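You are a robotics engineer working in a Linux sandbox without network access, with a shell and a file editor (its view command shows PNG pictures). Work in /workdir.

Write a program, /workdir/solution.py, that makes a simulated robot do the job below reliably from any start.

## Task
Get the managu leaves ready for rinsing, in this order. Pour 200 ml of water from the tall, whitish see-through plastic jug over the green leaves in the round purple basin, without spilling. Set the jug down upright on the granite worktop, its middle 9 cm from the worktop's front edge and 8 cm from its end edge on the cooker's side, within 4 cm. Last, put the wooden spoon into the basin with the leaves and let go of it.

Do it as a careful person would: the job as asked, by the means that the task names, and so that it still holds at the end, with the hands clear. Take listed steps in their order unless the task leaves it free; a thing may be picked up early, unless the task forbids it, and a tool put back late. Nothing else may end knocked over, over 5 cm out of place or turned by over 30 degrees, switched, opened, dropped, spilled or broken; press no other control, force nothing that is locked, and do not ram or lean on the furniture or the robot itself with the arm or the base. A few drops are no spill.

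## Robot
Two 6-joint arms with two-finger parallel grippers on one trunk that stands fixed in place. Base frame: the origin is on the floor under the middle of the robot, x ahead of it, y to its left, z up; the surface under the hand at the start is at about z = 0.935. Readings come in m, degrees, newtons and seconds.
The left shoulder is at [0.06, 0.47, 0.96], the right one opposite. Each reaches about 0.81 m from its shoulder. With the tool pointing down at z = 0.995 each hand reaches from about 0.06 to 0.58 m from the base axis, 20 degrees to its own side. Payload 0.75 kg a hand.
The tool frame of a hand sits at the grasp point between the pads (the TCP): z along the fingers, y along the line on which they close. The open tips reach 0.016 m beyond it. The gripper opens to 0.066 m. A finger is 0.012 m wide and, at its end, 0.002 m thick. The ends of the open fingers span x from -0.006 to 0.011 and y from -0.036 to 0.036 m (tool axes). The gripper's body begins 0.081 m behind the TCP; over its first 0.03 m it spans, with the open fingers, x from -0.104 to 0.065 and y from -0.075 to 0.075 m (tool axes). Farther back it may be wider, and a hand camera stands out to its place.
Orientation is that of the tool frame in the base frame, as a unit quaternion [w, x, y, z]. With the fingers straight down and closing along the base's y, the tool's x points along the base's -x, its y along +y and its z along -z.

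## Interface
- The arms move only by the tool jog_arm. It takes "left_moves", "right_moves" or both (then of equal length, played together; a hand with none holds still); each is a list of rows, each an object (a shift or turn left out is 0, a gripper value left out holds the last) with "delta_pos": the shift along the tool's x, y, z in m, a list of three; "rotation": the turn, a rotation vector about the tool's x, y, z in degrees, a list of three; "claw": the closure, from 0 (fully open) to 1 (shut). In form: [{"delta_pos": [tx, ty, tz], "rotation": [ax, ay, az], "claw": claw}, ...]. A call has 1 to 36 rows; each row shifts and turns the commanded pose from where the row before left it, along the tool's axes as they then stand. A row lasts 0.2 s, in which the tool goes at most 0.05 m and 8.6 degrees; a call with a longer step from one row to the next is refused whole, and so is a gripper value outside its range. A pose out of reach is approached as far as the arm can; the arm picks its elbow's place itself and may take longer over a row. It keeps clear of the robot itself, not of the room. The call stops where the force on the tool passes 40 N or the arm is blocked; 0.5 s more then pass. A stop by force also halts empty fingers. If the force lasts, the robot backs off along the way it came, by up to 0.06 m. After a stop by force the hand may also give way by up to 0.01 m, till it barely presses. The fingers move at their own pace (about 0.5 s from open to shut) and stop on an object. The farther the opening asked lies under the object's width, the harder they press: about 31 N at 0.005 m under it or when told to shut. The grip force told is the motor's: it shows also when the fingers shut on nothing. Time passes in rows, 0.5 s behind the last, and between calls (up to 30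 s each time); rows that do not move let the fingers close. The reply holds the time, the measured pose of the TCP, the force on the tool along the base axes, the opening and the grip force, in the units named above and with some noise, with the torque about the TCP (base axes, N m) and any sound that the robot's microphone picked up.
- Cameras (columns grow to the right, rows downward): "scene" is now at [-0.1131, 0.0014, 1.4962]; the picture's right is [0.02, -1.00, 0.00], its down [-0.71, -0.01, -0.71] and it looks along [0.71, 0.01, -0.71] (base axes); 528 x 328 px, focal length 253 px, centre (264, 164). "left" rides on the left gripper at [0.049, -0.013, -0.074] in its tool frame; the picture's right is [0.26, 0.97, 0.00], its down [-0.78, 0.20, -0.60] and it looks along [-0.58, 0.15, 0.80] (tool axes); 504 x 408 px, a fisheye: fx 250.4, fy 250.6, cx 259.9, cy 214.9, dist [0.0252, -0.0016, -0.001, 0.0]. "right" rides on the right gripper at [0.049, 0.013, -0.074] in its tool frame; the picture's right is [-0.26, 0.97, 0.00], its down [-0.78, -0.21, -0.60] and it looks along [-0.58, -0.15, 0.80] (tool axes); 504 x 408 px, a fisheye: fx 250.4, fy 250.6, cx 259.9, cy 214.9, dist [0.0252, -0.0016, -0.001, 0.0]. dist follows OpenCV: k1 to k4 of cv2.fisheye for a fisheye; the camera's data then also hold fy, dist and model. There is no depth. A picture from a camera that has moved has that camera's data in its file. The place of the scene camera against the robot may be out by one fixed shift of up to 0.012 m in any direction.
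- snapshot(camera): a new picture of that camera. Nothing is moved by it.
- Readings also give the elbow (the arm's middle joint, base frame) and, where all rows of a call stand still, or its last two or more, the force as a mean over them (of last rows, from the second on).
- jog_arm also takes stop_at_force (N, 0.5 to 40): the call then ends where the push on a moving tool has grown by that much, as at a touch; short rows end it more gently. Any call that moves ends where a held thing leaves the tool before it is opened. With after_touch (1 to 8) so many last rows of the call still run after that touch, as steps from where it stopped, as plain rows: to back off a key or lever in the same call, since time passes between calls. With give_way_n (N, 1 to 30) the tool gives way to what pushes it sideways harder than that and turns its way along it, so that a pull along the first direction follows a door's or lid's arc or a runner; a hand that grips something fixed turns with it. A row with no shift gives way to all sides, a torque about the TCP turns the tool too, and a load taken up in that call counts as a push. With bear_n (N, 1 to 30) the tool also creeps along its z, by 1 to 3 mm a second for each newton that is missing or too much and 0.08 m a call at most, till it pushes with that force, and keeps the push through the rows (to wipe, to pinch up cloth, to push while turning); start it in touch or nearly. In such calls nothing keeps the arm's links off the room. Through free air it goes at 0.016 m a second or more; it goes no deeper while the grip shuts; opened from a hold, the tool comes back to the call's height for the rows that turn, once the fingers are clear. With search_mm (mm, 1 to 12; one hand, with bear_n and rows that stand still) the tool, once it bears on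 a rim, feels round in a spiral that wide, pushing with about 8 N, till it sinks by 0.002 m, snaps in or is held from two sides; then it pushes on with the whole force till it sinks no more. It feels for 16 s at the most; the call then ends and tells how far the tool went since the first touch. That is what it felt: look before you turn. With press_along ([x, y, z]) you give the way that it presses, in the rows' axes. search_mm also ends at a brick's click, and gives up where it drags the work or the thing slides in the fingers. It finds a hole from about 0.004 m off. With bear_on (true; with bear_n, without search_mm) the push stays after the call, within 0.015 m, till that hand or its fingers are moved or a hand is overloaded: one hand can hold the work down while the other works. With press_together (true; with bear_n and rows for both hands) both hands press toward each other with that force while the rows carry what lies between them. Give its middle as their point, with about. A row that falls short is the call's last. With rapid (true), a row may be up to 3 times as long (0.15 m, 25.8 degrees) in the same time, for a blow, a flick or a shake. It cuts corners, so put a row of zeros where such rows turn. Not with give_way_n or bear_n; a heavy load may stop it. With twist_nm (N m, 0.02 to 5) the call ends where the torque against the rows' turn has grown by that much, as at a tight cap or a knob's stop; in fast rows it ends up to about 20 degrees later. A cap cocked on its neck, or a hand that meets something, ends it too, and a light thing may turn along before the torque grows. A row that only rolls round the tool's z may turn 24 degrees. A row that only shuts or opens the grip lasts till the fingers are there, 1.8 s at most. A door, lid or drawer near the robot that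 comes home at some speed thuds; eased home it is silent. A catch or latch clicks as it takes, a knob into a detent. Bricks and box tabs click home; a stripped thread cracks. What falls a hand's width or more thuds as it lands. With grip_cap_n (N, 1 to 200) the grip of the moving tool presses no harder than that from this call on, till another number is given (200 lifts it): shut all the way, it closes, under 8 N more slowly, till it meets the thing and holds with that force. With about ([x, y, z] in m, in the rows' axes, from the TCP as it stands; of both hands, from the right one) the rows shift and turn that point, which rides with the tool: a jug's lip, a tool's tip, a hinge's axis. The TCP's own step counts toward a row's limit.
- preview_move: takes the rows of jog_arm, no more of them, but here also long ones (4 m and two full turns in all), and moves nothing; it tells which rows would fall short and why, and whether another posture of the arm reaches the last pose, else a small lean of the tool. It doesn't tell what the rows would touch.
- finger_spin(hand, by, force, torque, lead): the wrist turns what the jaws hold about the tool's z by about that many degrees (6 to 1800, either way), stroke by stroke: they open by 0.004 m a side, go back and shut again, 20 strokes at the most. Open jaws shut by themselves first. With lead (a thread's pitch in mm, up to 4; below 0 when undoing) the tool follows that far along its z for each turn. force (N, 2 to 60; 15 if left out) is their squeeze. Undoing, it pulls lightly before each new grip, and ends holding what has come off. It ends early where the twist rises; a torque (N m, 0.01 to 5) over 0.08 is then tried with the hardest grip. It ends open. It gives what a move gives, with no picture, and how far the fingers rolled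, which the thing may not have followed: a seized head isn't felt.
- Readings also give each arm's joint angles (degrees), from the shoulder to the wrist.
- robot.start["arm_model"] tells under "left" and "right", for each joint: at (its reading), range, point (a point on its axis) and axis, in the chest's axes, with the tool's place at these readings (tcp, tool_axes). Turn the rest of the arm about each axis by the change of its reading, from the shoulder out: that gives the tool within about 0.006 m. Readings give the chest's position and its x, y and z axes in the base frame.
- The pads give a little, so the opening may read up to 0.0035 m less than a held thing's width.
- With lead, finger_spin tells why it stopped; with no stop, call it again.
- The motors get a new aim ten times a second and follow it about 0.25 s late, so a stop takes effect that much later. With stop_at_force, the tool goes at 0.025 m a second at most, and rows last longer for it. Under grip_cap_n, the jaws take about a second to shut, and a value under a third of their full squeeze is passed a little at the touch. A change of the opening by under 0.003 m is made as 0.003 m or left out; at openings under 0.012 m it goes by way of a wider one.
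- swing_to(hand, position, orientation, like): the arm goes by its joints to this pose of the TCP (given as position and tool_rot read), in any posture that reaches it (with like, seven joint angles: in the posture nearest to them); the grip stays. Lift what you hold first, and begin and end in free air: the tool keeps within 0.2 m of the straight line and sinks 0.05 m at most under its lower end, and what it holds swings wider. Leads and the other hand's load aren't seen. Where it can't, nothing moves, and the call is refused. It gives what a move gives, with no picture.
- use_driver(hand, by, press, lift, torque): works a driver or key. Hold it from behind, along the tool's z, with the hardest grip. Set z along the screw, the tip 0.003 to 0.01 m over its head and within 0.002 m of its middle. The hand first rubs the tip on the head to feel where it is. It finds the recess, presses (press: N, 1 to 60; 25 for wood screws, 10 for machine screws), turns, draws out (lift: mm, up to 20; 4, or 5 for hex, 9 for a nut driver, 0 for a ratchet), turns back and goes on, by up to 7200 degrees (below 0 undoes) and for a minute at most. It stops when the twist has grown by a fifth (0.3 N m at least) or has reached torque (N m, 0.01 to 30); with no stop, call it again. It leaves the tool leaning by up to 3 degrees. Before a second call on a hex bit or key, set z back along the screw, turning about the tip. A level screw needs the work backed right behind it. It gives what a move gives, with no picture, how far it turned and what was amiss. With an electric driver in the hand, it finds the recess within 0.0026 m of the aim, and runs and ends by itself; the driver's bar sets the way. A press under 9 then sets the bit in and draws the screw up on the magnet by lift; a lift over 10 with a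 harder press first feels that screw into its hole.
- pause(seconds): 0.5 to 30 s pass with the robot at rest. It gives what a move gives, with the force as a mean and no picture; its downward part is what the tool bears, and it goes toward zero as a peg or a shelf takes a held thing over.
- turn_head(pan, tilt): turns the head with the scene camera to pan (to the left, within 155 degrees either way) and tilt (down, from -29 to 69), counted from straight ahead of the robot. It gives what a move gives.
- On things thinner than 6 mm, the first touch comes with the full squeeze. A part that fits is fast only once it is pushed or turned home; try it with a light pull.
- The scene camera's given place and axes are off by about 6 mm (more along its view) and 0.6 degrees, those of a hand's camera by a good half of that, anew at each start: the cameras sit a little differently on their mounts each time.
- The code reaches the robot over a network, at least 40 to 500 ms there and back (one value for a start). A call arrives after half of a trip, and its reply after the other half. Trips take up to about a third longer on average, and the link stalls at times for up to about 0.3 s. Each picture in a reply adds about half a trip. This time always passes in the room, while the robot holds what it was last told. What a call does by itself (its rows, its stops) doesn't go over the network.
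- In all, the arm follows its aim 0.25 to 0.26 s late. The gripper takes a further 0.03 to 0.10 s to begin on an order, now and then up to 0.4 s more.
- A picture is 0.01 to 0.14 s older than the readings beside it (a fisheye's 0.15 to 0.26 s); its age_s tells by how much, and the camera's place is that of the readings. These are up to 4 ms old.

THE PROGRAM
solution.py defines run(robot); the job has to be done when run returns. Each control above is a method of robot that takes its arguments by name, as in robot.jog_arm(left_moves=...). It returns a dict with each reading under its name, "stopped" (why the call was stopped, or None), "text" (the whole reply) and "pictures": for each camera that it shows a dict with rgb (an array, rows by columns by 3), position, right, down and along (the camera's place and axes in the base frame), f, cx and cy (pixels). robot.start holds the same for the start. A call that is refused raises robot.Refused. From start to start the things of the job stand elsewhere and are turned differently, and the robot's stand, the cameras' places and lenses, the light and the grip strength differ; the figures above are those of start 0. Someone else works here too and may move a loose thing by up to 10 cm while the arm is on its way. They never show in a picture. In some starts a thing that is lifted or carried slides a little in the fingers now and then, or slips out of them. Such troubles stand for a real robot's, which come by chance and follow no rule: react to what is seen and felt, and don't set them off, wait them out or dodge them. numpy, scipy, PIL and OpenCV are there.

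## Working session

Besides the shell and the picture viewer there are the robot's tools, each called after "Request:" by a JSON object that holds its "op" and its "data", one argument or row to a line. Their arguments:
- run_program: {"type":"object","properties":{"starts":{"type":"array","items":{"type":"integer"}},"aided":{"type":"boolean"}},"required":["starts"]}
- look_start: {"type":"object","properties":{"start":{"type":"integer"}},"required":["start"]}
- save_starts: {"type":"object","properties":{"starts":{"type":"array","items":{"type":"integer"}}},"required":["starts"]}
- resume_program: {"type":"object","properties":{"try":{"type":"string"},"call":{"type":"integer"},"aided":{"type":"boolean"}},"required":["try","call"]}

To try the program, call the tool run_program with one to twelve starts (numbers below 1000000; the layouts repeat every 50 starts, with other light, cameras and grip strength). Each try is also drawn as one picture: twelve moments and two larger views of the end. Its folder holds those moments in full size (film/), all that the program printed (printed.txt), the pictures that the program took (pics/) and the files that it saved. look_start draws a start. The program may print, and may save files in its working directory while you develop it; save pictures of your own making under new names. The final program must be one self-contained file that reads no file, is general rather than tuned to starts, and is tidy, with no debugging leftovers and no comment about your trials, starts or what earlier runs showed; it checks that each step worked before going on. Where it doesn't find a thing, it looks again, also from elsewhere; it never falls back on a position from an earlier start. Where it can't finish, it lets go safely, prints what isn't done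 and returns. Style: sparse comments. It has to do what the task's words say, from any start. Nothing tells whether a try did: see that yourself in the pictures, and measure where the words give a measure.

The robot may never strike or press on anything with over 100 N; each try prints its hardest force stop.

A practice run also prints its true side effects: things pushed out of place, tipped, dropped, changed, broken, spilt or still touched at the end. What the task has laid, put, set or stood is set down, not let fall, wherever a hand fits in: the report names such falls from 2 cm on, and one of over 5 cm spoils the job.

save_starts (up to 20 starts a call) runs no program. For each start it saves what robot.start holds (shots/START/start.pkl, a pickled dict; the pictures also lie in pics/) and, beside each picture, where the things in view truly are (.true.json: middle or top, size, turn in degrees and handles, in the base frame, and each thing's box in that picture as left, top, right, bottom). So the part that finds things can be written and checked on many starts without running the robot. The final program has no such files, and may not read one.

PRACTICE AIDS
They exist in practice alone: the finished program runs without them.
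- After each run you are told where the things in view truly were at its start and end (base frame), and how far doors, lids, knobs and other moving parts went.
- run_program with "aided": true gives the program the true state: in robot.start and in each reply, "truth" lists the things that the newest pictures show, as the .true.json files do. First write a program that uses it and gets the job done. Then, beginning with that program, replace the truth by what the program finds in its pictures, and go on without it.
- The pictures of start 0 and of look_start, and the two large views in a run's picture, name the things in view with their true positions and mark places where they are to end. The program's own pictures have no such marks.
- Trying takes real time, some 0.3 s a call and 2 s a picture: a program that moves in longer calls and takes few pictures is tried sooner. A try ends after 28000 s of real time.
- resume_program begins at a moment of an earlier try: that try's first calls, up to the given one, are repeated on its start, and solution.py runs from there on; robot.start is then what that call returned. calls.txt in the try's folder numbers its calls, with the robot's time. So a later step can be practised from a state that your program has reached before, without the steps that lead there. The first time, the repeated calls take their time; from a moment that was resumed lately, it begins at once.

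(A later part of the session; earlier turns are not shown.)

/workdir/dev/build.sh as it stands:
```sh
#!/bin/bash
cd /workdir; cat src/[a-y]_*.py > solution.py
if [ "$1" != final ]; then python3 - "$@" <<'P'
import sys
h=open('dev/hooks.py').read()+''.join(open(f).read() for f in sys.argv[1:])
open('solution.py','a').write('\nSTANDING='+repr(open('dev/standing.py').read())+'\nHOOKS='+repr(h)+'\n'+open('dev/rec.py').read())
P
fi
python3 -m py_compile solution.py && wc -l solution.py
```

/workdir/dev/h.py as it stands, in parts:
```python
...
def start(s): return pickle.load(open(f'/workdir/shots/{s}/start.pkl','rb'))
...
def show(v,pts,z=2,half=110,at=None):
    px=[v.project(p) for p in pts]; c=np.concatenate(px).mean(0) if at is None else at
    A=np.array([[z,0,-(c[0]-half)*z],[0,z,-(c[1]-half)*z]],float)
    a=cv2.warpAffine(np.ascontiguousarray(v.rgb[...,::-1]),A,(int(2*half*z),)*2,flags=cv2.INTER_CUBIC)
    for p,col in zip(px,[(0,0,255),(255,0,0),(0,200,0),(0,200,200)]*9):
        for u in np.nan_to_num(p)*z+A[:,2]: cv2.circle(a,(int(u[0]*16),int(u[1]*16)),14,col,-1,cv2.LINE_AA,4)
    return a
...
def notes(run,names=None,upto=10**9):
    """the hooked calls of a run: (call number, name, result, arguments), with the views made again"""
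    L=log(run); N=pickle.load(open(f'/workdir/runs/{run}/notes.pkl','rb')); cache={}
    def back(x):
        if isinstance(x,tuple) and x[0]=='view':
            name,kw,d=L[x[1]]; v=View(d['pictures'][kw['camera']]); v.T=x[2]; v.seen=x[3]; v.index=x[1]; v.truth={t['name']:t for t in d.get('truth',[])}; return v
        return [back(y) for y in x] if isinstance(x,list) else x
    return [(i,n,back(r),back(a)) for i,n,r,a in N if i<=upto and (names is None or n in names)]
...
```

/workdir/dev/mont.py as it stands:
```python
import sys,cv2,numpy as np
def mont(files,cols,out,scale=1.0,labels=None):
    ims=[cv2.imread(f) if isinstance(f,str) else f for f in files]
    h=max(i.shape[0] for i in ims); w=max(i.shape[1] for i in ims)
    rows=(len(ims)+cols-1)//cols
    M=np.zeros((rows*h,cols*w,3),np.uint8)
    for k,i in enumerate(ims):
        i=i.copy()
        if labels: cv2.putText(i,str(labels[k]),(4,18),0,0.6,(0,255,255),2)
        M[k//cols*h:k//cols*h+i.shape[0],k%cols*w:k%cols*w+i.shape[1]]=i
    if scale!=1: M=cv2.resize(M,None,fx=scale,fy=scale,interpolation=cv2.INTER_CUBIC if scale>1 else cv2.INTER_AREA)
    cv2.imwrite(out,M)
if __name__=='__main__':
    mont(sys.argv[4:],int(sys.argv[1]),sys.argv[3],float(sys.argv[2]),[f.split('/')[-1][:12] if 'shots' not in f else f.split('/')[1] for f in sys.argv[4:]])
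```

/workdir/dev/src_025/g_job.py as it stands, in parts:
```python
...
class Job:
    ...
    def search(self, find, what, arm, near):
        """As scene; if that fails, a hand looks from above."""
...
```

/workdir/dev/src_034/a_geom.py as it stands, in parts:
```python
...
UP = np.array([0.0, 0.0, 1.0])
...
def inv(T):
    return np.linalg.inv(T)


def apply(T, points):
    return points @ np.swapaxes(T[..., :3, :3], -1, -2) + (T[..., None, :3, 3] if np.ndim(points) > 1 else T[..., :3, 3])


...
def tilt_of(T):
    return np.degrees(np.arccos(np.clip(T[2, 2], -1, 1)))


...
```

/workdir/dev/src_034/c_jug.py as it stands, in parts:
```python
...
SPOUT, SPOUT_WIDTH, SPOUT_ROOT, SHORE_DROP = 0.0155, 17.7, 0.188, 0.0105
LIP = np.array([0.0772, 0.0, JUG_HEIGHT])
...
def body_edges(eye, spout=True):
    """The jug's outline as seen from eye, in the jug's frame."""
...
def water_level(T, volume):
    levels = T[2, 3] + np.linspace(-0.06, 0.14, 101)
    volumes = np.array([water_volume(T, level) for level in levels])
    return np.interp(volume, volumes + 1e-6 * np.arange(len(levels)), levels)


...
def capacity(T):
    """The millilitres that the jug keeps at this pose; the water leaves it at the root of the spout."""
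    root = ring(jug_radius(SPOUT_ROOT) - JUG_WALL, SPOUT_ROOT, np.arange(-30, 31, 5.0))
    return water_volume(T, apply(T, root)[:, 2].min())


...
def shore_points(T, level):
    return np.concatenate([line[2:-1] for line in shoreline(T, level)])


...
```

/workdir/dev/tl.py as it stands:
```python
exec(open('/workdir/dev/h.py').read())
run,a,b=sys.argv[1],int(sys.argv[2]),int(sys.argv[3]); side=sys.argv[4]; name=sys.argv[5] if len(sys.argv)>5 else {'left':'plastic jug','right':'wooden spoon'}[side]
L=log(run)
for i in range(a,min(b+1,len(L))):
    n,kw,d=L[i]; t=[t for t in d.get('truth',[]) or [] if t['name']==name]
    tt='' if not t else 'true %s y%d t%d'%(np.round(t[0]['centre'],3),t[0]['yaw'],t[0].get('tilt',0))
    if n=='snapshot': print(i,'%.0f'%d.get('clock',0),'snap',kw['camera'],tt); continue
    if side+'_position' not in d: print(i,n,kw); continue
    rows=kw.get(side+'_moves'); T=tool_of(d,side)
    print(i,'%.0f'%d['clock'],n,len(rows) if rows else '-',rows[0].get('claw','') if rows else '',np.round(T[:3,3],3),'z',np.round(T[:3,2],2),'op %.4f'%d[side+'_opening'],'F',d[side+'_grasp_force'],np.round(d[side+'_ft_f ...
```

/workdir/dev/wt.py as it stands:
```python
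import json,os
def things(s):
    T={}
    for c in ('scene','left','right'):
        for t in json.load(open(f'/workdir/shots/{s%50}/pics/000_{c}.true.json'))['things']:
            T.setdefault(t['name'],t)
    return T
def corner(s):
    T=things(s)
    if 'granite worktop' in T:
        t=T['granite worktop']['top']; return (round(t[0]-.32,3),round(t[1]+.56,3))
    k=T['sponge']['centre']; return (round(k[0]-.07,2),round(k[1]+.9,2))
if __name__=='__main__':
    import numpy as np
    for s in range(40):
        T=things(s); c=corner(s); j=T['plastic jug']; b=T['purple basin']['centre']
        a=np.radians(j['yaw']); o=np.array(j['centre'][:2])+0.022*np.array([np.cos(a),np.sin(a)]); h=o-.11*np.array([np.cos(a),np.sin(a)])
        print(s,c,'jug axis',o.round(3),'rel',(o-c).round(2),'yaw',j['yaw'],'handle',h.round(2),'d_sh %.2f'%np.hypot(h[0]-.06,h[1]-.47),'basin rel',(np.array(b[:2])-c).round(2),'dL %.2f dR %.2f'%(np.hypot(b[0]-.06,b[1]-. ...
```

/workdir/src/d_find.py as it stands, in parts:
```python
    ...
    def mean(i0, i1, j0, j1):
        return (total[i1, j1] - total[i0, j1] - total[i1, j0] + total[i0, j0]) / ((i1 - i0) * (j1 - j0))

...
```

Request:
{"op": "run_program", "data": {
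  "starts": [33,79,80,70],
  "aided": true
}}

```text
start 33: the program ran to its end; ended at 361 s after 182 calls; force stops 0; side effects: none; picture: runs/035_start33/film.png
truly, at the start (base frame, m): plastic jug middle [0.417, 0.201, 1.041], turned -100.0 degrees; purple basin middle [0.455, -0.086, 0.993], turned -3.0 degrees; wooden spoon middle [0.447, -0.306, 0.943], turned 173.0 degrees; enamel mug middle [0.4, -0.5, 0.975], turned -140.0 degrees; sponge middle [0.36, -0.62, 0.951]; enamel mug middle [0.53, -0.48, 0.975], turned -60.0 degrees; cereal bowl middle [0.41, -0.76, 0.969], turned -180.0 degrees; small burner cap middle [0.451, 0.688, 0.83], turned 180.0 degrees; front right ring knob middle [0.317, 0.64, 0.767], turned to 0.0 degrees (shut 0.0, open 160.0); kettle switch middle [0.583, -0.747, 0.973], turned to 0.0 degrees (shut 0.0, open 14.0); kettle lid middle [0.681, -0.695, 1.15], turned to -0.0 degrees (shut 0.0, open 82.0)
truly, at the end (base frame, m): plastic jug middle [0.383, 0.209, 1.041], turned -88.0 degrees; purple basin middle [0.455, -0.086, 0.993], turned -3.0 degrees; wooden spoon middle [0.479, -0.12, 1.024], turned 133.0 degrees; enamel mug middle [0.4, -0.5, 0.975], turned -140.0 degrees; sponge middle [0.36, -0.62, 0.951]; enamel mug middle [0.53, -0.48, 0.975], turned -60.0 degrees; cereal bowl middle [0.41, -0.76, 0.969], turned -180.0 degrees; small burner cap middle [0.451, 0.688, 0.83], turned 180.0 degrees; front right ring knob middle [0.317, 0.64, 0.767], turned to 0.0 degrees (shut 0.0, open 160.0); kettle lid middle [0.681, -0.695, 1.15], turned to -0.0 degrees (shut 0.0, open 82.0)
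truly, parts that move: front right ring knob turns from 0 (shut) to 160 (open) degrees: 0 at the start, 0 to 0 on the way, 0 at the end; kettle switch turns from 0 (shut) to 14 (open) degrees: 0 at the start, 0 to 0 on the way, 0 at the end; kettle lid turns from 0 (shut) to 82 (open) degrees: -0 at the start, -0 to -0 on the way, -0 at the end; top counter drawer slides from 0 (shut) to 400 (open) mm: 0 at the start, 0 to 0 on the way, 0 at the end
[24 50] find_jug (0.4122 0.1850 0.9353 y-99.7 t0.4) need0 true(0.414 0.185 0.935 y-100 t0) water 395
[25 50] see_standing align [17.  1.]
[27 56] look_round corner [0.292 0.286] L [ 2. -2.  1.] R [ 1. -4. -0.  2.]
[95 160] tip_back full 400 poured 203 63.8:399 66.3:401 67.1:400 68.7:400 69.8:411 71.0:382 72.6:335 74.1:286 75.8:244 77.4:198 77.3:196
[115 195] find_jug (0.3814 0.1937 0.9360 y-88.7 t0.2) need0 true(0.384 0.192 0.935 y-88 t0) water None
[129 231] plan_spoon r (a0.03 l20 r-13 f1) None
[144 270] STOPPED stopped in row 1 (right hand): the held thing left the tool; the commanded pose is now the measured one
Setback: the right hand was stopped: stopped in row 1 (right hand): the held thing left the tool; the commanded pose is now the measured one.
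[161 303] plan_spoon r (a0.01 l10 r-14 f1) None
[179 360] lay_spoon b132 roll 0
[182 360] wood_in_basin 42.4 cm2
Done: about 203 ml poured, the jug at its place, the spoon in the basin.
[182 360] end cpu 88.608

start 79: the program ran to its end; ended at 504 s after 237 calls; force stops 0; side effects: none; picture: runs/035_start79/film.png
truly, at the start (base frame, m): plastic jug middle [0.493, 0.264, 1.041], turned -1.0 degrees; purple basin middle [0.504, 0.018, 0.993], turned -88.0 degrees; granite worktop top [0.71, -0.18, 0.935], turned -180.0 degrees; wooden spoon middle [0.582, -0.246, 0.943], turned -170.0 degrees; sponge middle [0.46, -0.52, 0.951]; enamel mug middle [0.5, -0.4, 0.975], turned -140.0 degrees; cereal bowl middle [0.51, -0.66, 0.969], turned -180.0 degrees; enamel mug middle [0.63, -0.38, 0.975], turned -60.0 degrees
truly, at the end (base frame, m): plastic jug middle [0.482, 0.306, 1.041], turned -80.0 degrees; purple basin middle [0.504, 0.018, 0.993], turned -88.0 degrees; granite worktop top [0.71, -0.18, 0.935], turned -180.0 degrees; wooden spoon middle [0.473, -0.02, 1.024], turned 48.0 degrees; sponge middle [0.46, -0.52, 0.951]; enamel mug middle [0.5, -0.4, 0.975], turned -140.0 degrees; cereal bowl middle [0.51, -0.66, 0.969], turned -180.0 degrees; enamel mug middle [0.63, -0.38, 0.975], turned -60.0 degrees
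truly, parts that move: kettle lid turns from 0 (shut) to 82 (open) degrees: -0 at the start, -0 to -0 on the way, -0 at the end; top counter drawer slides from 0 (shut) to 400 (open) mm: 0 at the start, 0 to 0 on the way, 0 at the end; kettle switch turns from 0 (shut) to 14 (open) degrees: 0 at the start, 0 to 0 on the way, 0 at the end
[24 54] find_jug (0.5106 0.2638 0.9399 y-0.8 t0.1) need0 true(0.510 0.264 0.935 y-1 t0) water 395
[27 62] look_round corner [0.396 0.382] L [-2.  1.  2.] R [ 0. -1. -1.  1.]
[29 62] plan_turn 0.87 (0.5106 0.2638 0.9600 y-40.8 t0.0)
[60 117] find_jug (0.5135 0.2682 0.9382 y-42.3 t0.1) need0 true(0.512 0.269 0.935 y-43 t0) water None
[140 263] tip_back full 376 poured 209 63.4:365 67.1:381 68.1:377 69.0:381 70.7:386 72.7:347 73.5:308 74.7:271 77.5:205 77.5:203 77.5:182 77.4:184 77.6:182 77.5:180 77.8:177 77.8:183 78.0:172 78.0:162
[160 305] find_jug (0.4855 0.2890 0.9383 y-79.6 t0.2) need0 true(0.485 0.290 0.935 y-80 t0) water 170
[175 344] plan_spoon r (a-0.03 l-20 r0 f1) (0.4560 -0.2191 0.9410 y-15.0 t0.0)
[196 411] lay_spoon b-15 roll 0
[211 440] plan_spoon r (a-0.03 l40 r0 f0) None
[234 502] lay_spoon b48 roll 0
[237 503] wood_in_basin 50.5 cm2
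Done: about 209 ml poured, the jug at its place, the spoon in the basin.
[237 503] end cpu 89.362

start 80: the program ran to its end; ended at 305 s after 154 calls; force stops 0; side effects: none; picture: runs/035_start80/film.png
truly, at the start (base frame, m): plastic jug middle [0.5, 0.255, 1.041], turned -81.0 degrees; purple basin middle [0.509, -0.1, 0.993], turned -86.0 degrees; granite worktop top [0.66, -0.23, 0.935], turned -180.0 degrees; wooden spoon middle [0.536, -0.308, 0.943], turned -176.0 degrees; enamel mug middle [0.45, -0.45, 0.975], turned -140.0 degrees; sponge middle [0.41, -0.57, 0.951]; enamel mug middle [0.58, -0.43, 0.975], turned -60.0 degrees; cereal bowl middle [0.46, -0.71, 0.969], turned -180.0 degrees; kettle switch middle [0.633, -0.697, 0.973], turned to 0.0 degrees (shut 0.0, open 14.0)
truly, at the end (base frame, m): plastic jug middle [0.431, 0.256, 1.041], turned -79.0 degrees; purple basin middle [0.505, -0.097, 0.993], turned -88.0 degrees; wooden spoon middle [0.535, -0.125, 1.024], turned 133.0 degrees; enamel mug middle [0.45, -0.45, 0.975], turned -140.0 degrees; sponge middle [0.41, -0.57, 0.951]; enamel mug middle [0.58, -0.43, 0.975], turned -60.0 degrees; cereal bowl middle [0.46, -0.71, 0.969], turned -180.0 degrees; kettle switch middle [0.633, -0.697, 0.973], turned to 0.0 degrees (shut 0.0, open 14.0)
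truly, parts that move: kettle switch turns from 0 (shut) to 14 (open) degrees: 0 at the start, 0 to 0 on the way, 0 at the end; top counter drawer slides from 0 (shut) to 400 (open) mm: 0 at the start, 0 to 0 on the way, 0 at the end; kettle lid turns from 0 (shut) to 82 (open) degrees: -0 at the start, -0 to -0 on the way, -0 at the end
[24 50] find_jug (0.5056 0.2378 0.9341 y-81.1 t0.3) need0 true(0.503 0.239 0.935 y-81 t0) water 350
[27 56] look_round corner [0.344 0.332] L [ 1. -1.  2.] R [ 0. -1. -3. -0.]
[95 167] tip_back full 352 poured 203 64.9:353 67.6:347 68.8:351 69.6:357 72.6:349 74.1:303 75.3:264 76.9:213 77.9:183 79.1:148 78.9:151
[115 205] find_jug (0.4347 0.2390 0.9362 y-80.1 t0.2) need0 true(0.434 0.240 0.935 y-79 t0) water 159
[129 243] plan_spoon r (a-0.11 l-20 r0 f1) None
[151 304] lay_spoon b132 roll -30
[154 304] wood_in_basin 46.7 cm2
Done: about 203 ml poured, the jug at its place, the spoon in the basin.
[154 304] end cpu 58.296

start 70: the program ran to its end; ended at 669 s after 270 calls; force stops 0; side effects: none; picture: runs/035_start70/film.png
truly, at the start (base frame, m): plastic jug middle [0.549, 0.243, 1.041], turned 168.0 degrees; purple basin middle [0.552, -0.02, 0.993], turned -170.0 degrees; granite worktop top [0.76, -0.23, 0.935], turned -180.0 degrees; wooden spoon middle [0.602, -0.276, 0.943], turned -175.0 degrees; sponge middle [0.51, -0.57, 0.951]; enamel mug middle [0.55, -0.45, 0.975], turned -140.0 degrees; cereal bowl middle [0.56, -0.71, 0.969], turned -180.0 degrees; enamel mug middle [0.68, -0.43, 0.975], turned -60.0 degrees
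truly, at the end (base frame, m): plastic jug middle [0.524, 0.258, 1.041], turned -79.0 degrees; purple basin middle [0.552, -0.02, 0.993], turned -170.0 degrees; granite worktop top [0.76, -0.23, 0.935], turned -180.0 degrees; wooden spoon middle [0.512, -0.041, 1.024], turned 24.0 degrees; sponge middle [0.51, -0.57, 0.951]; enamel mug middle [0.55, -0.45, 0.975], turned -140.0 degrees; cereal bowl middle [0.56, -0.71, 0.969], turned -180.0 degrees; enamel mug middle [0.68, -0.43, 0.975], turned -60.0 degrees
truly, parts that move: kettle lid turns from 0 (shut) to 82 (open) degrees: -0 at the start, -0 to -0 on the way, -0 at the end; top counter drawer slides from 0 (shut) to 400 (open) mm: 0 at the start, 0 to 0 on the way, 0 at the end; kettle switch turns from 0 (shut) to 14 (open) degrees: 0 at the start, 0 to 0 on the way, 0 at the end
[24 59] find_jug (0.5321 0.2451 0.9332 y174.1 t0.1) need1 true(0.533 0.246 0.935 y168 t0) water 359
[26 65] find_jug (0.5317 0.2455 0.9332 y173.9 t0.1) need1 true(0.533 0.246 0.935 y168 t0) water 359
[28 72] find_jug (0.5314 0.2461 0.9338 y174.1 t0.1) need1 true(0.533 0.246 0.935 y168 t0) water 359
[30 79] find_jug (0.5318 0.2459 0.9347 y166.3 t0.2) need0 true(0.533 0.246 0.935 y168 t0) water 363
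[33 89] look_round corner [0.434 0.334] L [-0. -2. -3.] R [-0.  1. -0. -1.]
[35 89] plan_turn 0.57 (0.5318 0.2459 0.9600 y-163.7 t0.0)
[66 158] find_jug (0.5394 0.2376 0.9365 y-168.5 t0.0) need0 true(0.542 0.238 0.935 y-168 t0) water 365
[94 206] plan_carry 1.00 top 0.09 roll 18
[143 318] tip_back full 386 poured 204 64.6:361 67.9:359 68.7:375 67.7:392 68.8:381 69.5:395 70.2:370 71.5:361 73.1:317 74.6:255 76.2:220 77.5:178 77.5:184
[163 362] find_jug (0.5256 0.2409 0.9366 y-79.5 t0.2) need0 true(0.527 0.242 0.935 y-79 t0) water None
[177 403] plan_spoon r (a-0.01 l-10 r0 f1) (0.5340 -0.2752 0.9410 y-15.0 t0.0)
[190 445] STOPPED stopped in row 6 (right hand): the held thing left the tool; the commanded pose is now the measured one
Setback: the right hand was stopped: stopped in row 6 (right hand): the held thing left the tool; the commanded pose is now the measured one.
[208 488] plan_spoon r (a0.01 l-10 r14 f0) (0.4940 -0.2148 0.9410 y-15.0 t0.0)
[229 561] lay_spoon b-15 roll 0
[245 597] plan_spoon r (a-0.01 l50 r9 f1) None
[267 666] lay_spoon b24 roll -15
[270 667] wood_in_basin 32.9 cm2
Done: about 204 ml poured, the jug at its place, the spoon in the basin.
[270 667] end cpu 127.737
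```

```bash
cd /workdir; python3 dev/tl.py 035_start80 131 152 right "purple basin" | cut -c1-150 | awk '{k=$(NF-4) $(NF-3) $(NF-1)} k!=p || NR==1 {print last; print} {p=k; last=$0}' | cut -c1-150; cat > /tmp/a.py <<'E'
exec(open('/workdir/dev/h.py').read())
N=notes('035_start70',['read_water'],143)
ims=[]
for i,n,r,a in N:
    v=a[0]; T,vol,sh=r; t=v.truth.get('plastic jug')
    print(i,'tilt %.1f true %s vol %.0f share %.2f cap %.0f dist %.2f'%(tilt_of(T),t and t['tilt'],vol,sh,capacity(T),np.linalg.norm(v.eye-apply(T,LIP))),(apply(T,UP*.106-[.0166,0,0])-t['centre']).round(3))
    if len(ims)<6:
        lev=water_level(T,vol)-SHORE_DROP*T[2,2]
        ims.append(show(v,[apply(T,body_edges(apply(inv(T),v.eye)).points),apply(T,shore_points(T,lev))],2.2,85))
cv2.imwrite('/tmp/m.png',np.vstack([np.hstack(ims[:3]),np.hstack(ims[3:6])]))
E
python3 /tmp/a.py
```

```text
131 266 jog_arm 25  [ 0.623 -0.306  1.006] z [ 0.28  0.01 -0.96] op 0.0320 F 0.0 [-29.  -9. -10.]   true [ 0.509 -0.1    0.993] y-86 t0
148 296 jog_arm 3 0.6060606060606061 [ 0.605 -0.215  1.07 ] z [ 0.72 -0.16 -0.68] op 0.0262 F 0.1 [6. 5. 6.]   true [ 0.509 -0.1    0.993] y-86 t0
149 298 jog_arm 9  [ 0.572 -0.207  1.085] z [ 0.7  -0.18 -0.69] op 0.0262 F 0.0 [11.  7. -2.]   true [ 0.505 -0.097  0.993] y-88 t0
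108 tilt 64.6 true 64 vol 361 share 0.90 cap 581 dist 0.28 [-0.001 -0.003 -0.   ]
111 tilt 67.9 true 68 vol 359 share 0.89 cap 466 dist 0.28 [-0.001 -0.002 -0.   ]
114 tilt 68.7 true 69 vol 375 share 0.90 cap 439 dist 0.28 [-0.001 -0.001 -0.001]
117 tilt 67.7 true 68 vol 392 share 0.86 cap 476 dist 0.28 [-0.001 -0.003 -0.002]
120 tilt 68.8 true 69 vol 381 share 0.90 cap 435 dist 0.28 [-0.001 -0.002 -0.001]
123 tilt 69.5 true 69 vol 395 share 0.94 cap 413 dist 0.28 [-0.    -0.003  0.   ]
126 tilt 70.2 true 71 vol 370 share 0.90 cap 391 dist 0.28 [-0.002 -0.001 -0.002]
129 tilt 71.5 true 72 vol 361 share 0.87 cap 350 dist 0.28 [-0.001 -0.002 -0.002]
132 tilt 73.1 true 73 vol 317 share 0.89 cap 299 dist 0.28 [-0.001 -0.001 -0.002]
135 tilt 74.6 true 75 vol 255 share 0.81 cap 255 dist 0.28 [-0.001 -0.001 -0.002]
138 tilt 76.2 true 76 vol 220 share 0.87 cap 209 dist 0.28 [-0.001 -0.001 -0.003]
141 tilt 77.5 true 77 vol 178 share 0.80 cap 174 dist 0.28 [-0.001 -0.001 -0.002]
142 tilt 77.5 true 77 vol 184 share 0.78 cap 175 dist 0.28 [-0.    -0.001 -0.001]
```

View /tmp/m.png

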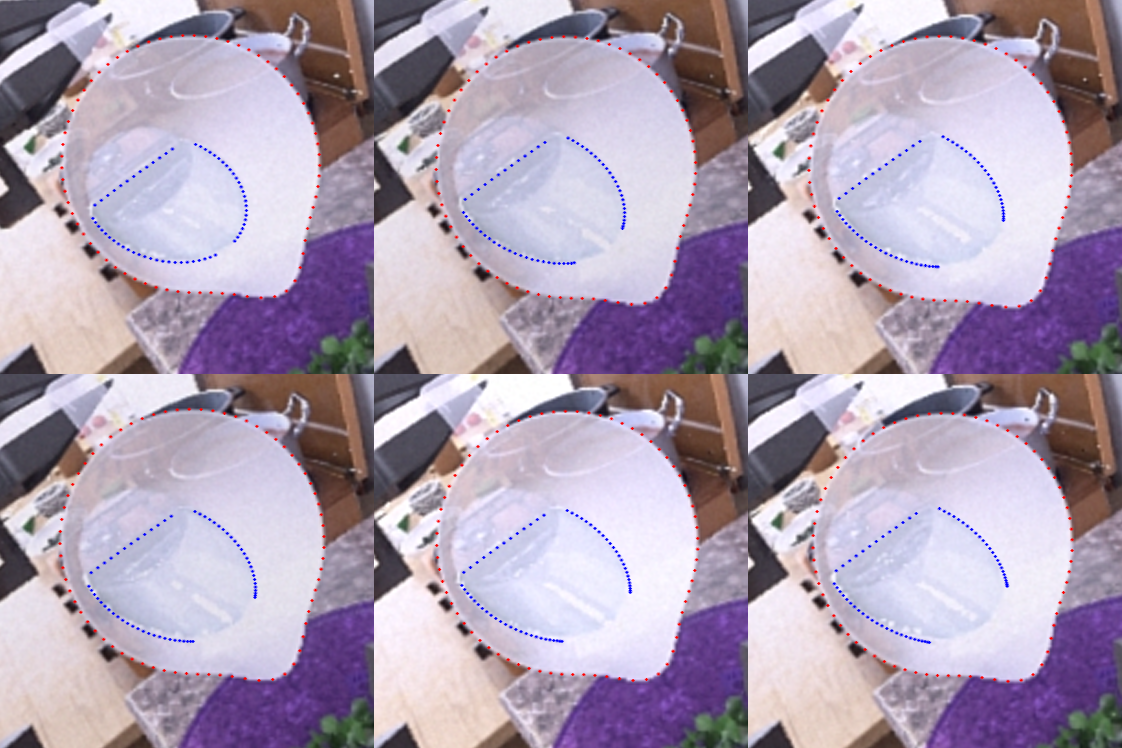

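```bash
cd /workdir; cat > /tmp/a.py <<'E'
import glob,re,numpy as np
R=[]
for f in sorted(glob.glob('runs/02[5-9]_*/printed.txt')+glob.glob('runs/03*/printed.txt')):
    s=open(f).read(); m=re.search(r'tip_back full (\d+) poured (\d+) (.+)',s)
    if not m: continue
    before=[int(x) for x in re.findall(r'water (\d+)',s[:m.start()])]; after=[int(x) for x in re.findall(r'water (\d+)',s[m.end():])]
    seq=[tuple(map(float,x.split(':'))) for x in m.group(3).split()]
    full=int(m.group(1)); rd=[]
    for t,v in seq:
        if t>62: rd.append(v)
        if len(rd)>=4 and np.ptp(rd[-4:])<30: break
    if not before or abs(np.mean(rd[-4:])-full)>2: continue
    rd=np.array(rd); near=rd[np.abs(rd-np.median(rd))<25]
    R.append((np.mean(before),np.mean(rd[-4:]),np.median(rd),near.mean(),rd[0],rd[1],rd[-1],after[0] if after else np.nan,full-int(m.group(2))))
R=np.array(R); d=R[:,1:7]-R[:,:1]
print(len(R),'last4, median, trimmed, first, second, last: mean',d.mean(0).round(1),'sd',d.std(0).round(1),'max',np.abs(d).max(0).round())
ok=~np.isnan(R[:,7]); e=R[ok,8]-R[ok,7]; print('rest gauge-standing',e.round(),e.mean().round(1),e.std().round(1)); print('poured by standing',(R[ok,0]-R[ok,7]).round())
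E
python3 /tmp/a.py
```

```text
49 last4, median, trimmed, first, second, last: mean [-4.5 -4.7 -4.8 -5.1 -5.1 -2.5] sd [ 9.6  9.1  9.1 28.3  8.6 13.4] max [ 25.  26.  25. 178.  18.  34.]
rest gauge-standing [ -6. -23. -24. -13. -29. -14. -12. -20. -13. -19. -12. -21. -25. -13.
 -19.  -8.  -9.   1. -11. -29.  -3.  -3. -10.] -14.6 8.1
poured by standing [207. 196. 193. 200. 201. 192. 187. 190. 191. 187. 196. 193. 179. 173.
 191. 200. 197. 211. 189. 183. 198. 225. 191.]
```

```bash
cd /workdir; rm -rf dev/src_final1; cp -r src dev/src_final1; dev/build.sh final; python3 - <<'E'
import ast,re,collections
s=open('/workdir/solution.py').read(); t=ast.parse(s)
words=collections.Counter(re.findall(r'[A-Za-z_]\w*',s))
defs=[n.name for n in ast.walk(t) if isinstance(n,(ast.FunctionDef,ast.ClassDef))]
names=[n.id for a in t.body if isinstance(a,ast.Assign) for x in a.targets for n in ast.walk(x) if isinstance(n,ast.Name)]
print('unused:',[d for d in defs+names if words[d]<2 and not d.startswith('__')])
print('longest line',max(map(len,s.splitlines())))
print([l.strip() for l in s.splitlines() if re.search(r'truth|pickle|open\(|imwrite|\bstart \d|trial|debug|TODO',l)])
print([l.strip() for l in s.splitlines() if l.strip().startswith('#') and '----' not in l])
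print([l.strip()[:70] for l in s.splitlines() if 'print(' in l])
E
md5sum solution.py
```

```text
1887 solution.py
unused: []
longest line 125
[]
["# From so near, the spoon's place is uncertain along its length."]
['print("The spoon slipped out of the fingers and fell the last part of ', 'print(f"Setback: {trouble}.")', 'print(f"Not done: {\'; \'.join(name for _, name in steps[k:])}. About {j', 'print(f"Done: about {job.poured:.0f} ml poured, the jug at its place, ']
a682474911a1d6050bb0e7f1ab0eab9f  solution.py
```

Request:
{"op": "run_program", "data": {
  "starts": [40,41,42,43,44],
  "aided": false
}}

```text
start 40: the program ran to its end; ended at 472 s after 247 calls; force stops 0; side effects: none; picture: runs/036_start40/film.png
truly, at the start (base frame, m): plastic jug middle [0.41, 0.123, 1.041], turned 143.0 degrees; purple basin middle [0.354, -0.155, 0.993], turned -98.0 degrees; granite worktop top [0.56, -0.33, 0.935], turned -180.0 degrees; wooden spoon middle [0.447, -0.393, 0.943], turned 0.0 degrees; enamel mug middle [0.35, -0.55, 0.975], turned -140.0 degrees; enamel mug middle [0.48, -0.53, 0.975], turned -60.0 degrees; sponge middle [0.31, -0.67, 0.951]; small burner cap middle [0.401, 0.638, 0.83], turned 180.0 degrees; cereal bowl middle [0.36, -0.81, 0.969], turned -180.0 degrees; small plastic cup middle [0.596, -0.26, 0.986], turned 180.0 degrees; front right ring knob middle [0.267, 0.59, 0.767], turned to 0.0 degrees (shut 0.0, open 160.0); kettle lid middle [0.631, -0.745, 1.15], turned to -0.0 degrees (shut 0.0, open 82.0); pan support middle [0.541, 0.644, 0.828], turned -180.0 degrees; kettle switch middle [0.533, -0.797, 0.973], turned to 0.0 degrees (shut 0.0, open 14.0); cutlery caddy middle [0.66, -0.268, 1.007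], turned -180.0 degrees
truly, at the end (base frame, m): plastic jug middle [0.343, 0.157, 1.041], turned -110.0 degrees; purple basin middle [0.354, -0.155, 0.993], turned -98.0 degrees; wooden spoon middle [0.309, -0.16, 1.025], turned 0.0 degrees; enamel mug middle [0.35, -0.55, 0.975], turned -140.0 degrees; enamel mug middle [0.48, -0.53, 0.975], turned -60.0 degrees; sponge middle [0.31, -0.67, 0.951]; small burner cap middle [0.401, 0.638, 0.83], turned 180.0 degrees; cereal bowl middle [0.36, -0.81, 0.969], turned -180.0 degrees; small plastic cup middle [0.596, -0.26, 0.986], turned 180.0 degrees; front right ring knob middle [0.267, 0.59, 0.767], turned to 0.0 degrees (shut 0.0, open 160.0); kettle lid middle [0.631, -0.745, 1.15], turned to -0.0 degrees (shut 0.0, open 82.0); pan support middle [0.541, 0.644, 0.828], turned -180.0 degrees; cutlery caddy middle [0.66, -0.268, 1.007], turned -180.0 degrees
truly, parts that move: front right ring knob turns from 0 (shut) to 160 (open) degrees: 0 at the start, 0 to 0 on the way, 0 at the end; kettle lid turns from 0 (shut) to 82 (open) degrees: -0 at the start, -0 to -0 on the way, -0 at the end; kettle switch turns from 0 (shut) to 14 (open) degrees: 0 at the start, 0 to 0 on the way, 0 at the end; top counter drawer slides from 0 (shut) to 400 (open) mm: 0 at the start, 0 to 0 on the way, 0 at the end
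Done: about 203 ml poured, the jug at its place, the spoon in the basin.

start 41: the program ran to its end; ended at 429 s after 222 calls; force stops 0; side effects: none; picture: runs/036_start41/film.png
truly, at the start (base frame, m): plastic jug middle [0.408, 0.307, 1.041], turned -1.0 degrees; purple basin middle [0.421, 0.024, 0.993], turned -172.0 degrees; granite worktop top [0.61, -0.18, 0.935], turned -180.0 degrees; wooden spoon middle [0.553, -0.238, 0.943], turned 0.0 degrees; sponge middle [0.36, -0.52, 0.951]; enamel mug middle [0.4, -0.4, 0.975], turned -140.0 degrees; cereal bowl middle [0.41, -0.66, 0.969], turned -180.0 degrees; enamel mug middle [0.53, -0.38, 0.975], turned -60.0 degrees; kettle switch middle [0.583, -0.647, 0.973], turned to 0.0 degrees (shut 0.0, open 14.0); kettle lid middle [0.681, -0.595, 1.15], turned to -0.0 degrees (shut 0.0, open 82.0); kettle middle [0.68, -0.623, 1.049], turned -90.0 degrees
truly, at the end (base frame, m): plastic jug middle [0.384, 0.305, 1.041], turned -71.0 degrees; purple basin middle [0.421, 0.024, 0.993], turned -172.0 degrees; granite worktop top [0.61, -0.18, 0.935], turned -180.0 degrees; wooden spoon middle [0.375, 0.013, 1.025], turned 12.0 degrees; sponge middle [0.36, -0.52, 0.951]; enamel mug middle [0.4, -0.4, 0.975], turned -140.0 degrees; cereal bowl middle [0.41, -0.66, 0.969], turned -180.0 degrees; enamel mug middle [0.53, -0.38, 0.975], turned -60.0 degrees; kettle switch middle [0.583, -0.647, 0.973], turned to 0.0 degrees (shut 0.0, open 14.0); kettle lid middle [0.681, -0.595, 1.15], turned to -0.0 degrees (shut 0.0, open 82.0); kettle middle [0.68, -0.623, 1.049], turned -90.0 degrees
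truly, parts that move: kettle switch turns from 0 (shut) to 14 (open) degrees: 0 at the start, 0 to 0 on the way, 0 at the end; kettle lid turns from 0 (shut) to 82 (open) degrees: -0 at the start, -0 to -0 on the way, -0 at the end; top counter drawer slides from 0 (shut) to 400 (open) mm: 0 at the start, 0 to 0 on the way, 0 at the end
Setback: the right hand was stopped: stopped in row 7 (right hand): the held thing left the tool; the commanded pose is now the measured one.
Done: about 209 ml poured, the jug at its place, the spoon in the basin.

start 42: the program ran to its end; ended at 385 s after 200 calls; force stops 0; side effects: none; picture: runs/036_start42/film.png
truly, at the start (base frame, m): plastic jug middle [0.431, 0.25, 1.041], turned 78.0 degrees; purple basin middle [0.404, -0.048, 0.993], turned 101.0 degrees; granite worktop top [0.61, -0.23, 0.935], turned -180.0 degrees; wooden spoon middle [0.487, -0.307, 0.943], turned 5.0 degrees; enamel mug middle [0.4, -0.45, 0.975], turned -140.0 degrees; sponge middle [0.36, -0.57, 0.951]; enamel mug middle [0.53, -0.43, 0.975], turned -60.0 degrees; cereal bowl middle [0.41, -0.71, 0.969], turned -180.0 degrees; kettle switch middle [0.583, -0.697, 0.973], turned to 0.0 degrees (shut 0.0, open 14.0); kettle lid middle [0.681, -0.645, 1.15], turned to -0.0 degrees (shut 0.0, open 82.0); small burner cap middle [0.451, 0.738, 0.83], turned 180.0 degrees
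truly, at the end (base frame, m): plastic jug middle [0.382, 0.258, 1.041], turned -90.0 degrees; purple basin middle [0.404, -0.048, 0.993], turned 101.0 degrees; granite worktop top [0.61, -0.23, 0.935], turned -180.0 degrees; wooden spoon middle [0.358, -0.05, 1.025], turned -1.0 degrees; enamel mug middle [0.4, -0.45, 0.975], turned -140.0 degrees; sponge middle [0.36, -0.57, 0.951]; enamel mug middle [0.53, -0.43, 0.975], turned -60.0 degrees; cereal bowl middle [0.41, -0.71, 0.969], turned -180.0 degrees; kettle switch middle [0.583, -0.697, 0.973], turned to 0.0 degrees (shut 0.0, open 14.0); kettle lid middle [0.681, -0.645, 1.15], turned to -0.0 degrees (shut 0.0, open 82.0)
truly, parts that move: kettle switch turns from 0 (shut) to 14 (open) degrees: 0 at the start, 0 to 0 on the way, 0 at the end; kettle lid turns from 0 (shut) to 82 (open) degrees: -0 at the start, -0 to -0 on the way, -0 at the end; top counter drawer slides from 0 (shut) to 400 (open) mm: 0 at the start, 0 to 0 on the way, 0 at the end
Done: about 207 ml poured, the jug at its place, the spoon in the basin.

start 43: the program ran to its end; ended at 302 s after 158 calls; force stops 0; side effects: none; picture: runs/036_start43/film.png
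truly, at the start (base frame, m): plastic jug middle [0.464, 0.224, 1.041], turned -43.0 degrees; purple basin middle [0.475, -0.079, 0.993], turned -69.0 degrees; wooden spoon middle [0.5, -0.3, 0.943], turned 180.0 degrees; enamel mug middle [0.45, -0.45, 0.975], turned -140.0 degrees; sponge middle [0.41, -0.57, 0.951]; enamel mug middle [0.58, -0.43, 0.975], turned -60.0 degrees; cereal bowl middle [0.46, -0.71, 0.969], turned -180.0 degrees; kettle switch middle [0.633, -0.697, 0.973], turned to 0.0 degrees (shut 0.0, open 14.0)
truly, at the end (base frame, m): plastic jug middle [0.435, 0.261, 1.041], turned -79.0 degrees; purple basin middle [0.475, -0.079, 0.993], turned -69.0 degrees; wooden spoon middle [0.494, -0.107, 1.008], turned 134.0 degrees; enamel mug middle [0.45, -0.45, 0.975], turned -140.0 degrees; sponge middle [0.41, -0.57, 0.951]; enamel mug middle [0.58, -0.43, 0.975], turned -60.0 degrees; cereal bowl middle [0.46, -0.71, 0.969], turned -180.0 degrees; kettle switch middle [0.633, -0.697, 0.973], turned to 0.0 degrees (shut 0.0, open 14.0)
truly, parts that move: kettle switch turns from 0 (shut) to 14 (open) degrees: 0 at the start, 0 to 0 on the way, 0 at the end; top counter drawer slides from 0 (shut) to 400 (open) mm: 0 at the start, 0 to 0 on the way, 0 at the end; kettle lid turns from 0 (shut) to 82 (open) degrees: -0 at the start, -0 to -0 on the way, -0 at the end
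Done: about 214 ml poured, the jug at its place, the spoon in the basin.

start 44: the program ran to its end; ended at 356 s after 194 calls; force stops 0; side effects: none; picture: runs/036_start44/film.png
truly, at the start (base frame, m): plastic jug middle [0.449, 0.31, 1.041], turned 14.0 degrees; purple basin middle [0.407, -0.01, 0.993], turned -95.0 degrees; wooden spoon middle [0.46, -0.261, 0.943], turned 177.0 degrees; sponge middle [0.36, -0.52, 0.951]; enamel mug middle [0.4, -0.4, 0.975], turned -140.0 degrees; cereal bowl middle [0.41, -0.66, 0.969], turned -180.0 degrees; enamel mug middle [0.53, -0.38, 0.975], turned -60.0 degrees; kettle switch middle [0.583, -0.647, 0.973], turned to 0.0 degrees (shut 0.0, open 14.0); kettle lid middle [0.681, -0.595, 1.15], turned to -0.0 degrees (shut 0.0, open 82.0); kettle middle [0.68, -0.623, 1.049], turned -90.0 degrees
truly, at the end (base frame, m): plastic jug middle [0.388, 0.306, 1.041], turned -71.0 degrees; purple basin middle [0.407, -0.01, 0.993], turned -95.0 degrees; wooden spoon middle [0.436, -0.042, 1.025], turned 132.0 degrees; sponge middle [0.36, -0.52, 0.951]; enamel mug middle [0.4, -0.4, 0.975], turned -140.0 degrees; cereal bowl middle [0.41, -0.66, 0.969], turned -180.0 degrees; enamel mug middle [0.53, -0.38, 0.975], turned -60.0 degrees; kettle switch middle [0.583, -0.647, 0.973], turned to 0.0 degrees (shut 0.0, open 14.0); kettle lid middle [0.681, -0.595, 1.15], turned to -0.0 degrees (shut 0.0, open 82.0); kettle middle [0.68, -0.623, 1.049], turned -90.0 degrees
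truly, parts that move: kettle switch turns from 0 (shut) to 14 (open) degrees: 0 at the start, 0 to 0 on the way, 0 at the end; kettle lid turns from 0 (shut) to 82 (open) degrees: -0 at the start, -0 to -0 on the way, -0 at the end; top counter drawer slides from 0 (shut) to 400 (open) mm: 0 at the start, 0 to 0 on the way, 0 at the end; wall cupboard light button slides from 0 (shut) to 2 (open) mm: -0 at the start, -0 to -0 on the way, -0 at the end
Done: about 207 ml poured, the jug at its place, the spoon in the basin.
```

```bash
cd /workdir; md5sum solution.py; ls runs | tail -15
```

```text
a682474911a1d6050bb0e7f1ab0eab9f  solution.py
034_start30
034_start33
034_start34
034_start35
034_start36
034_start37
035_start33
035_start70
035_start79
035_start80
036_start40
036_start41
036_start42
036_start43
036_start44
```

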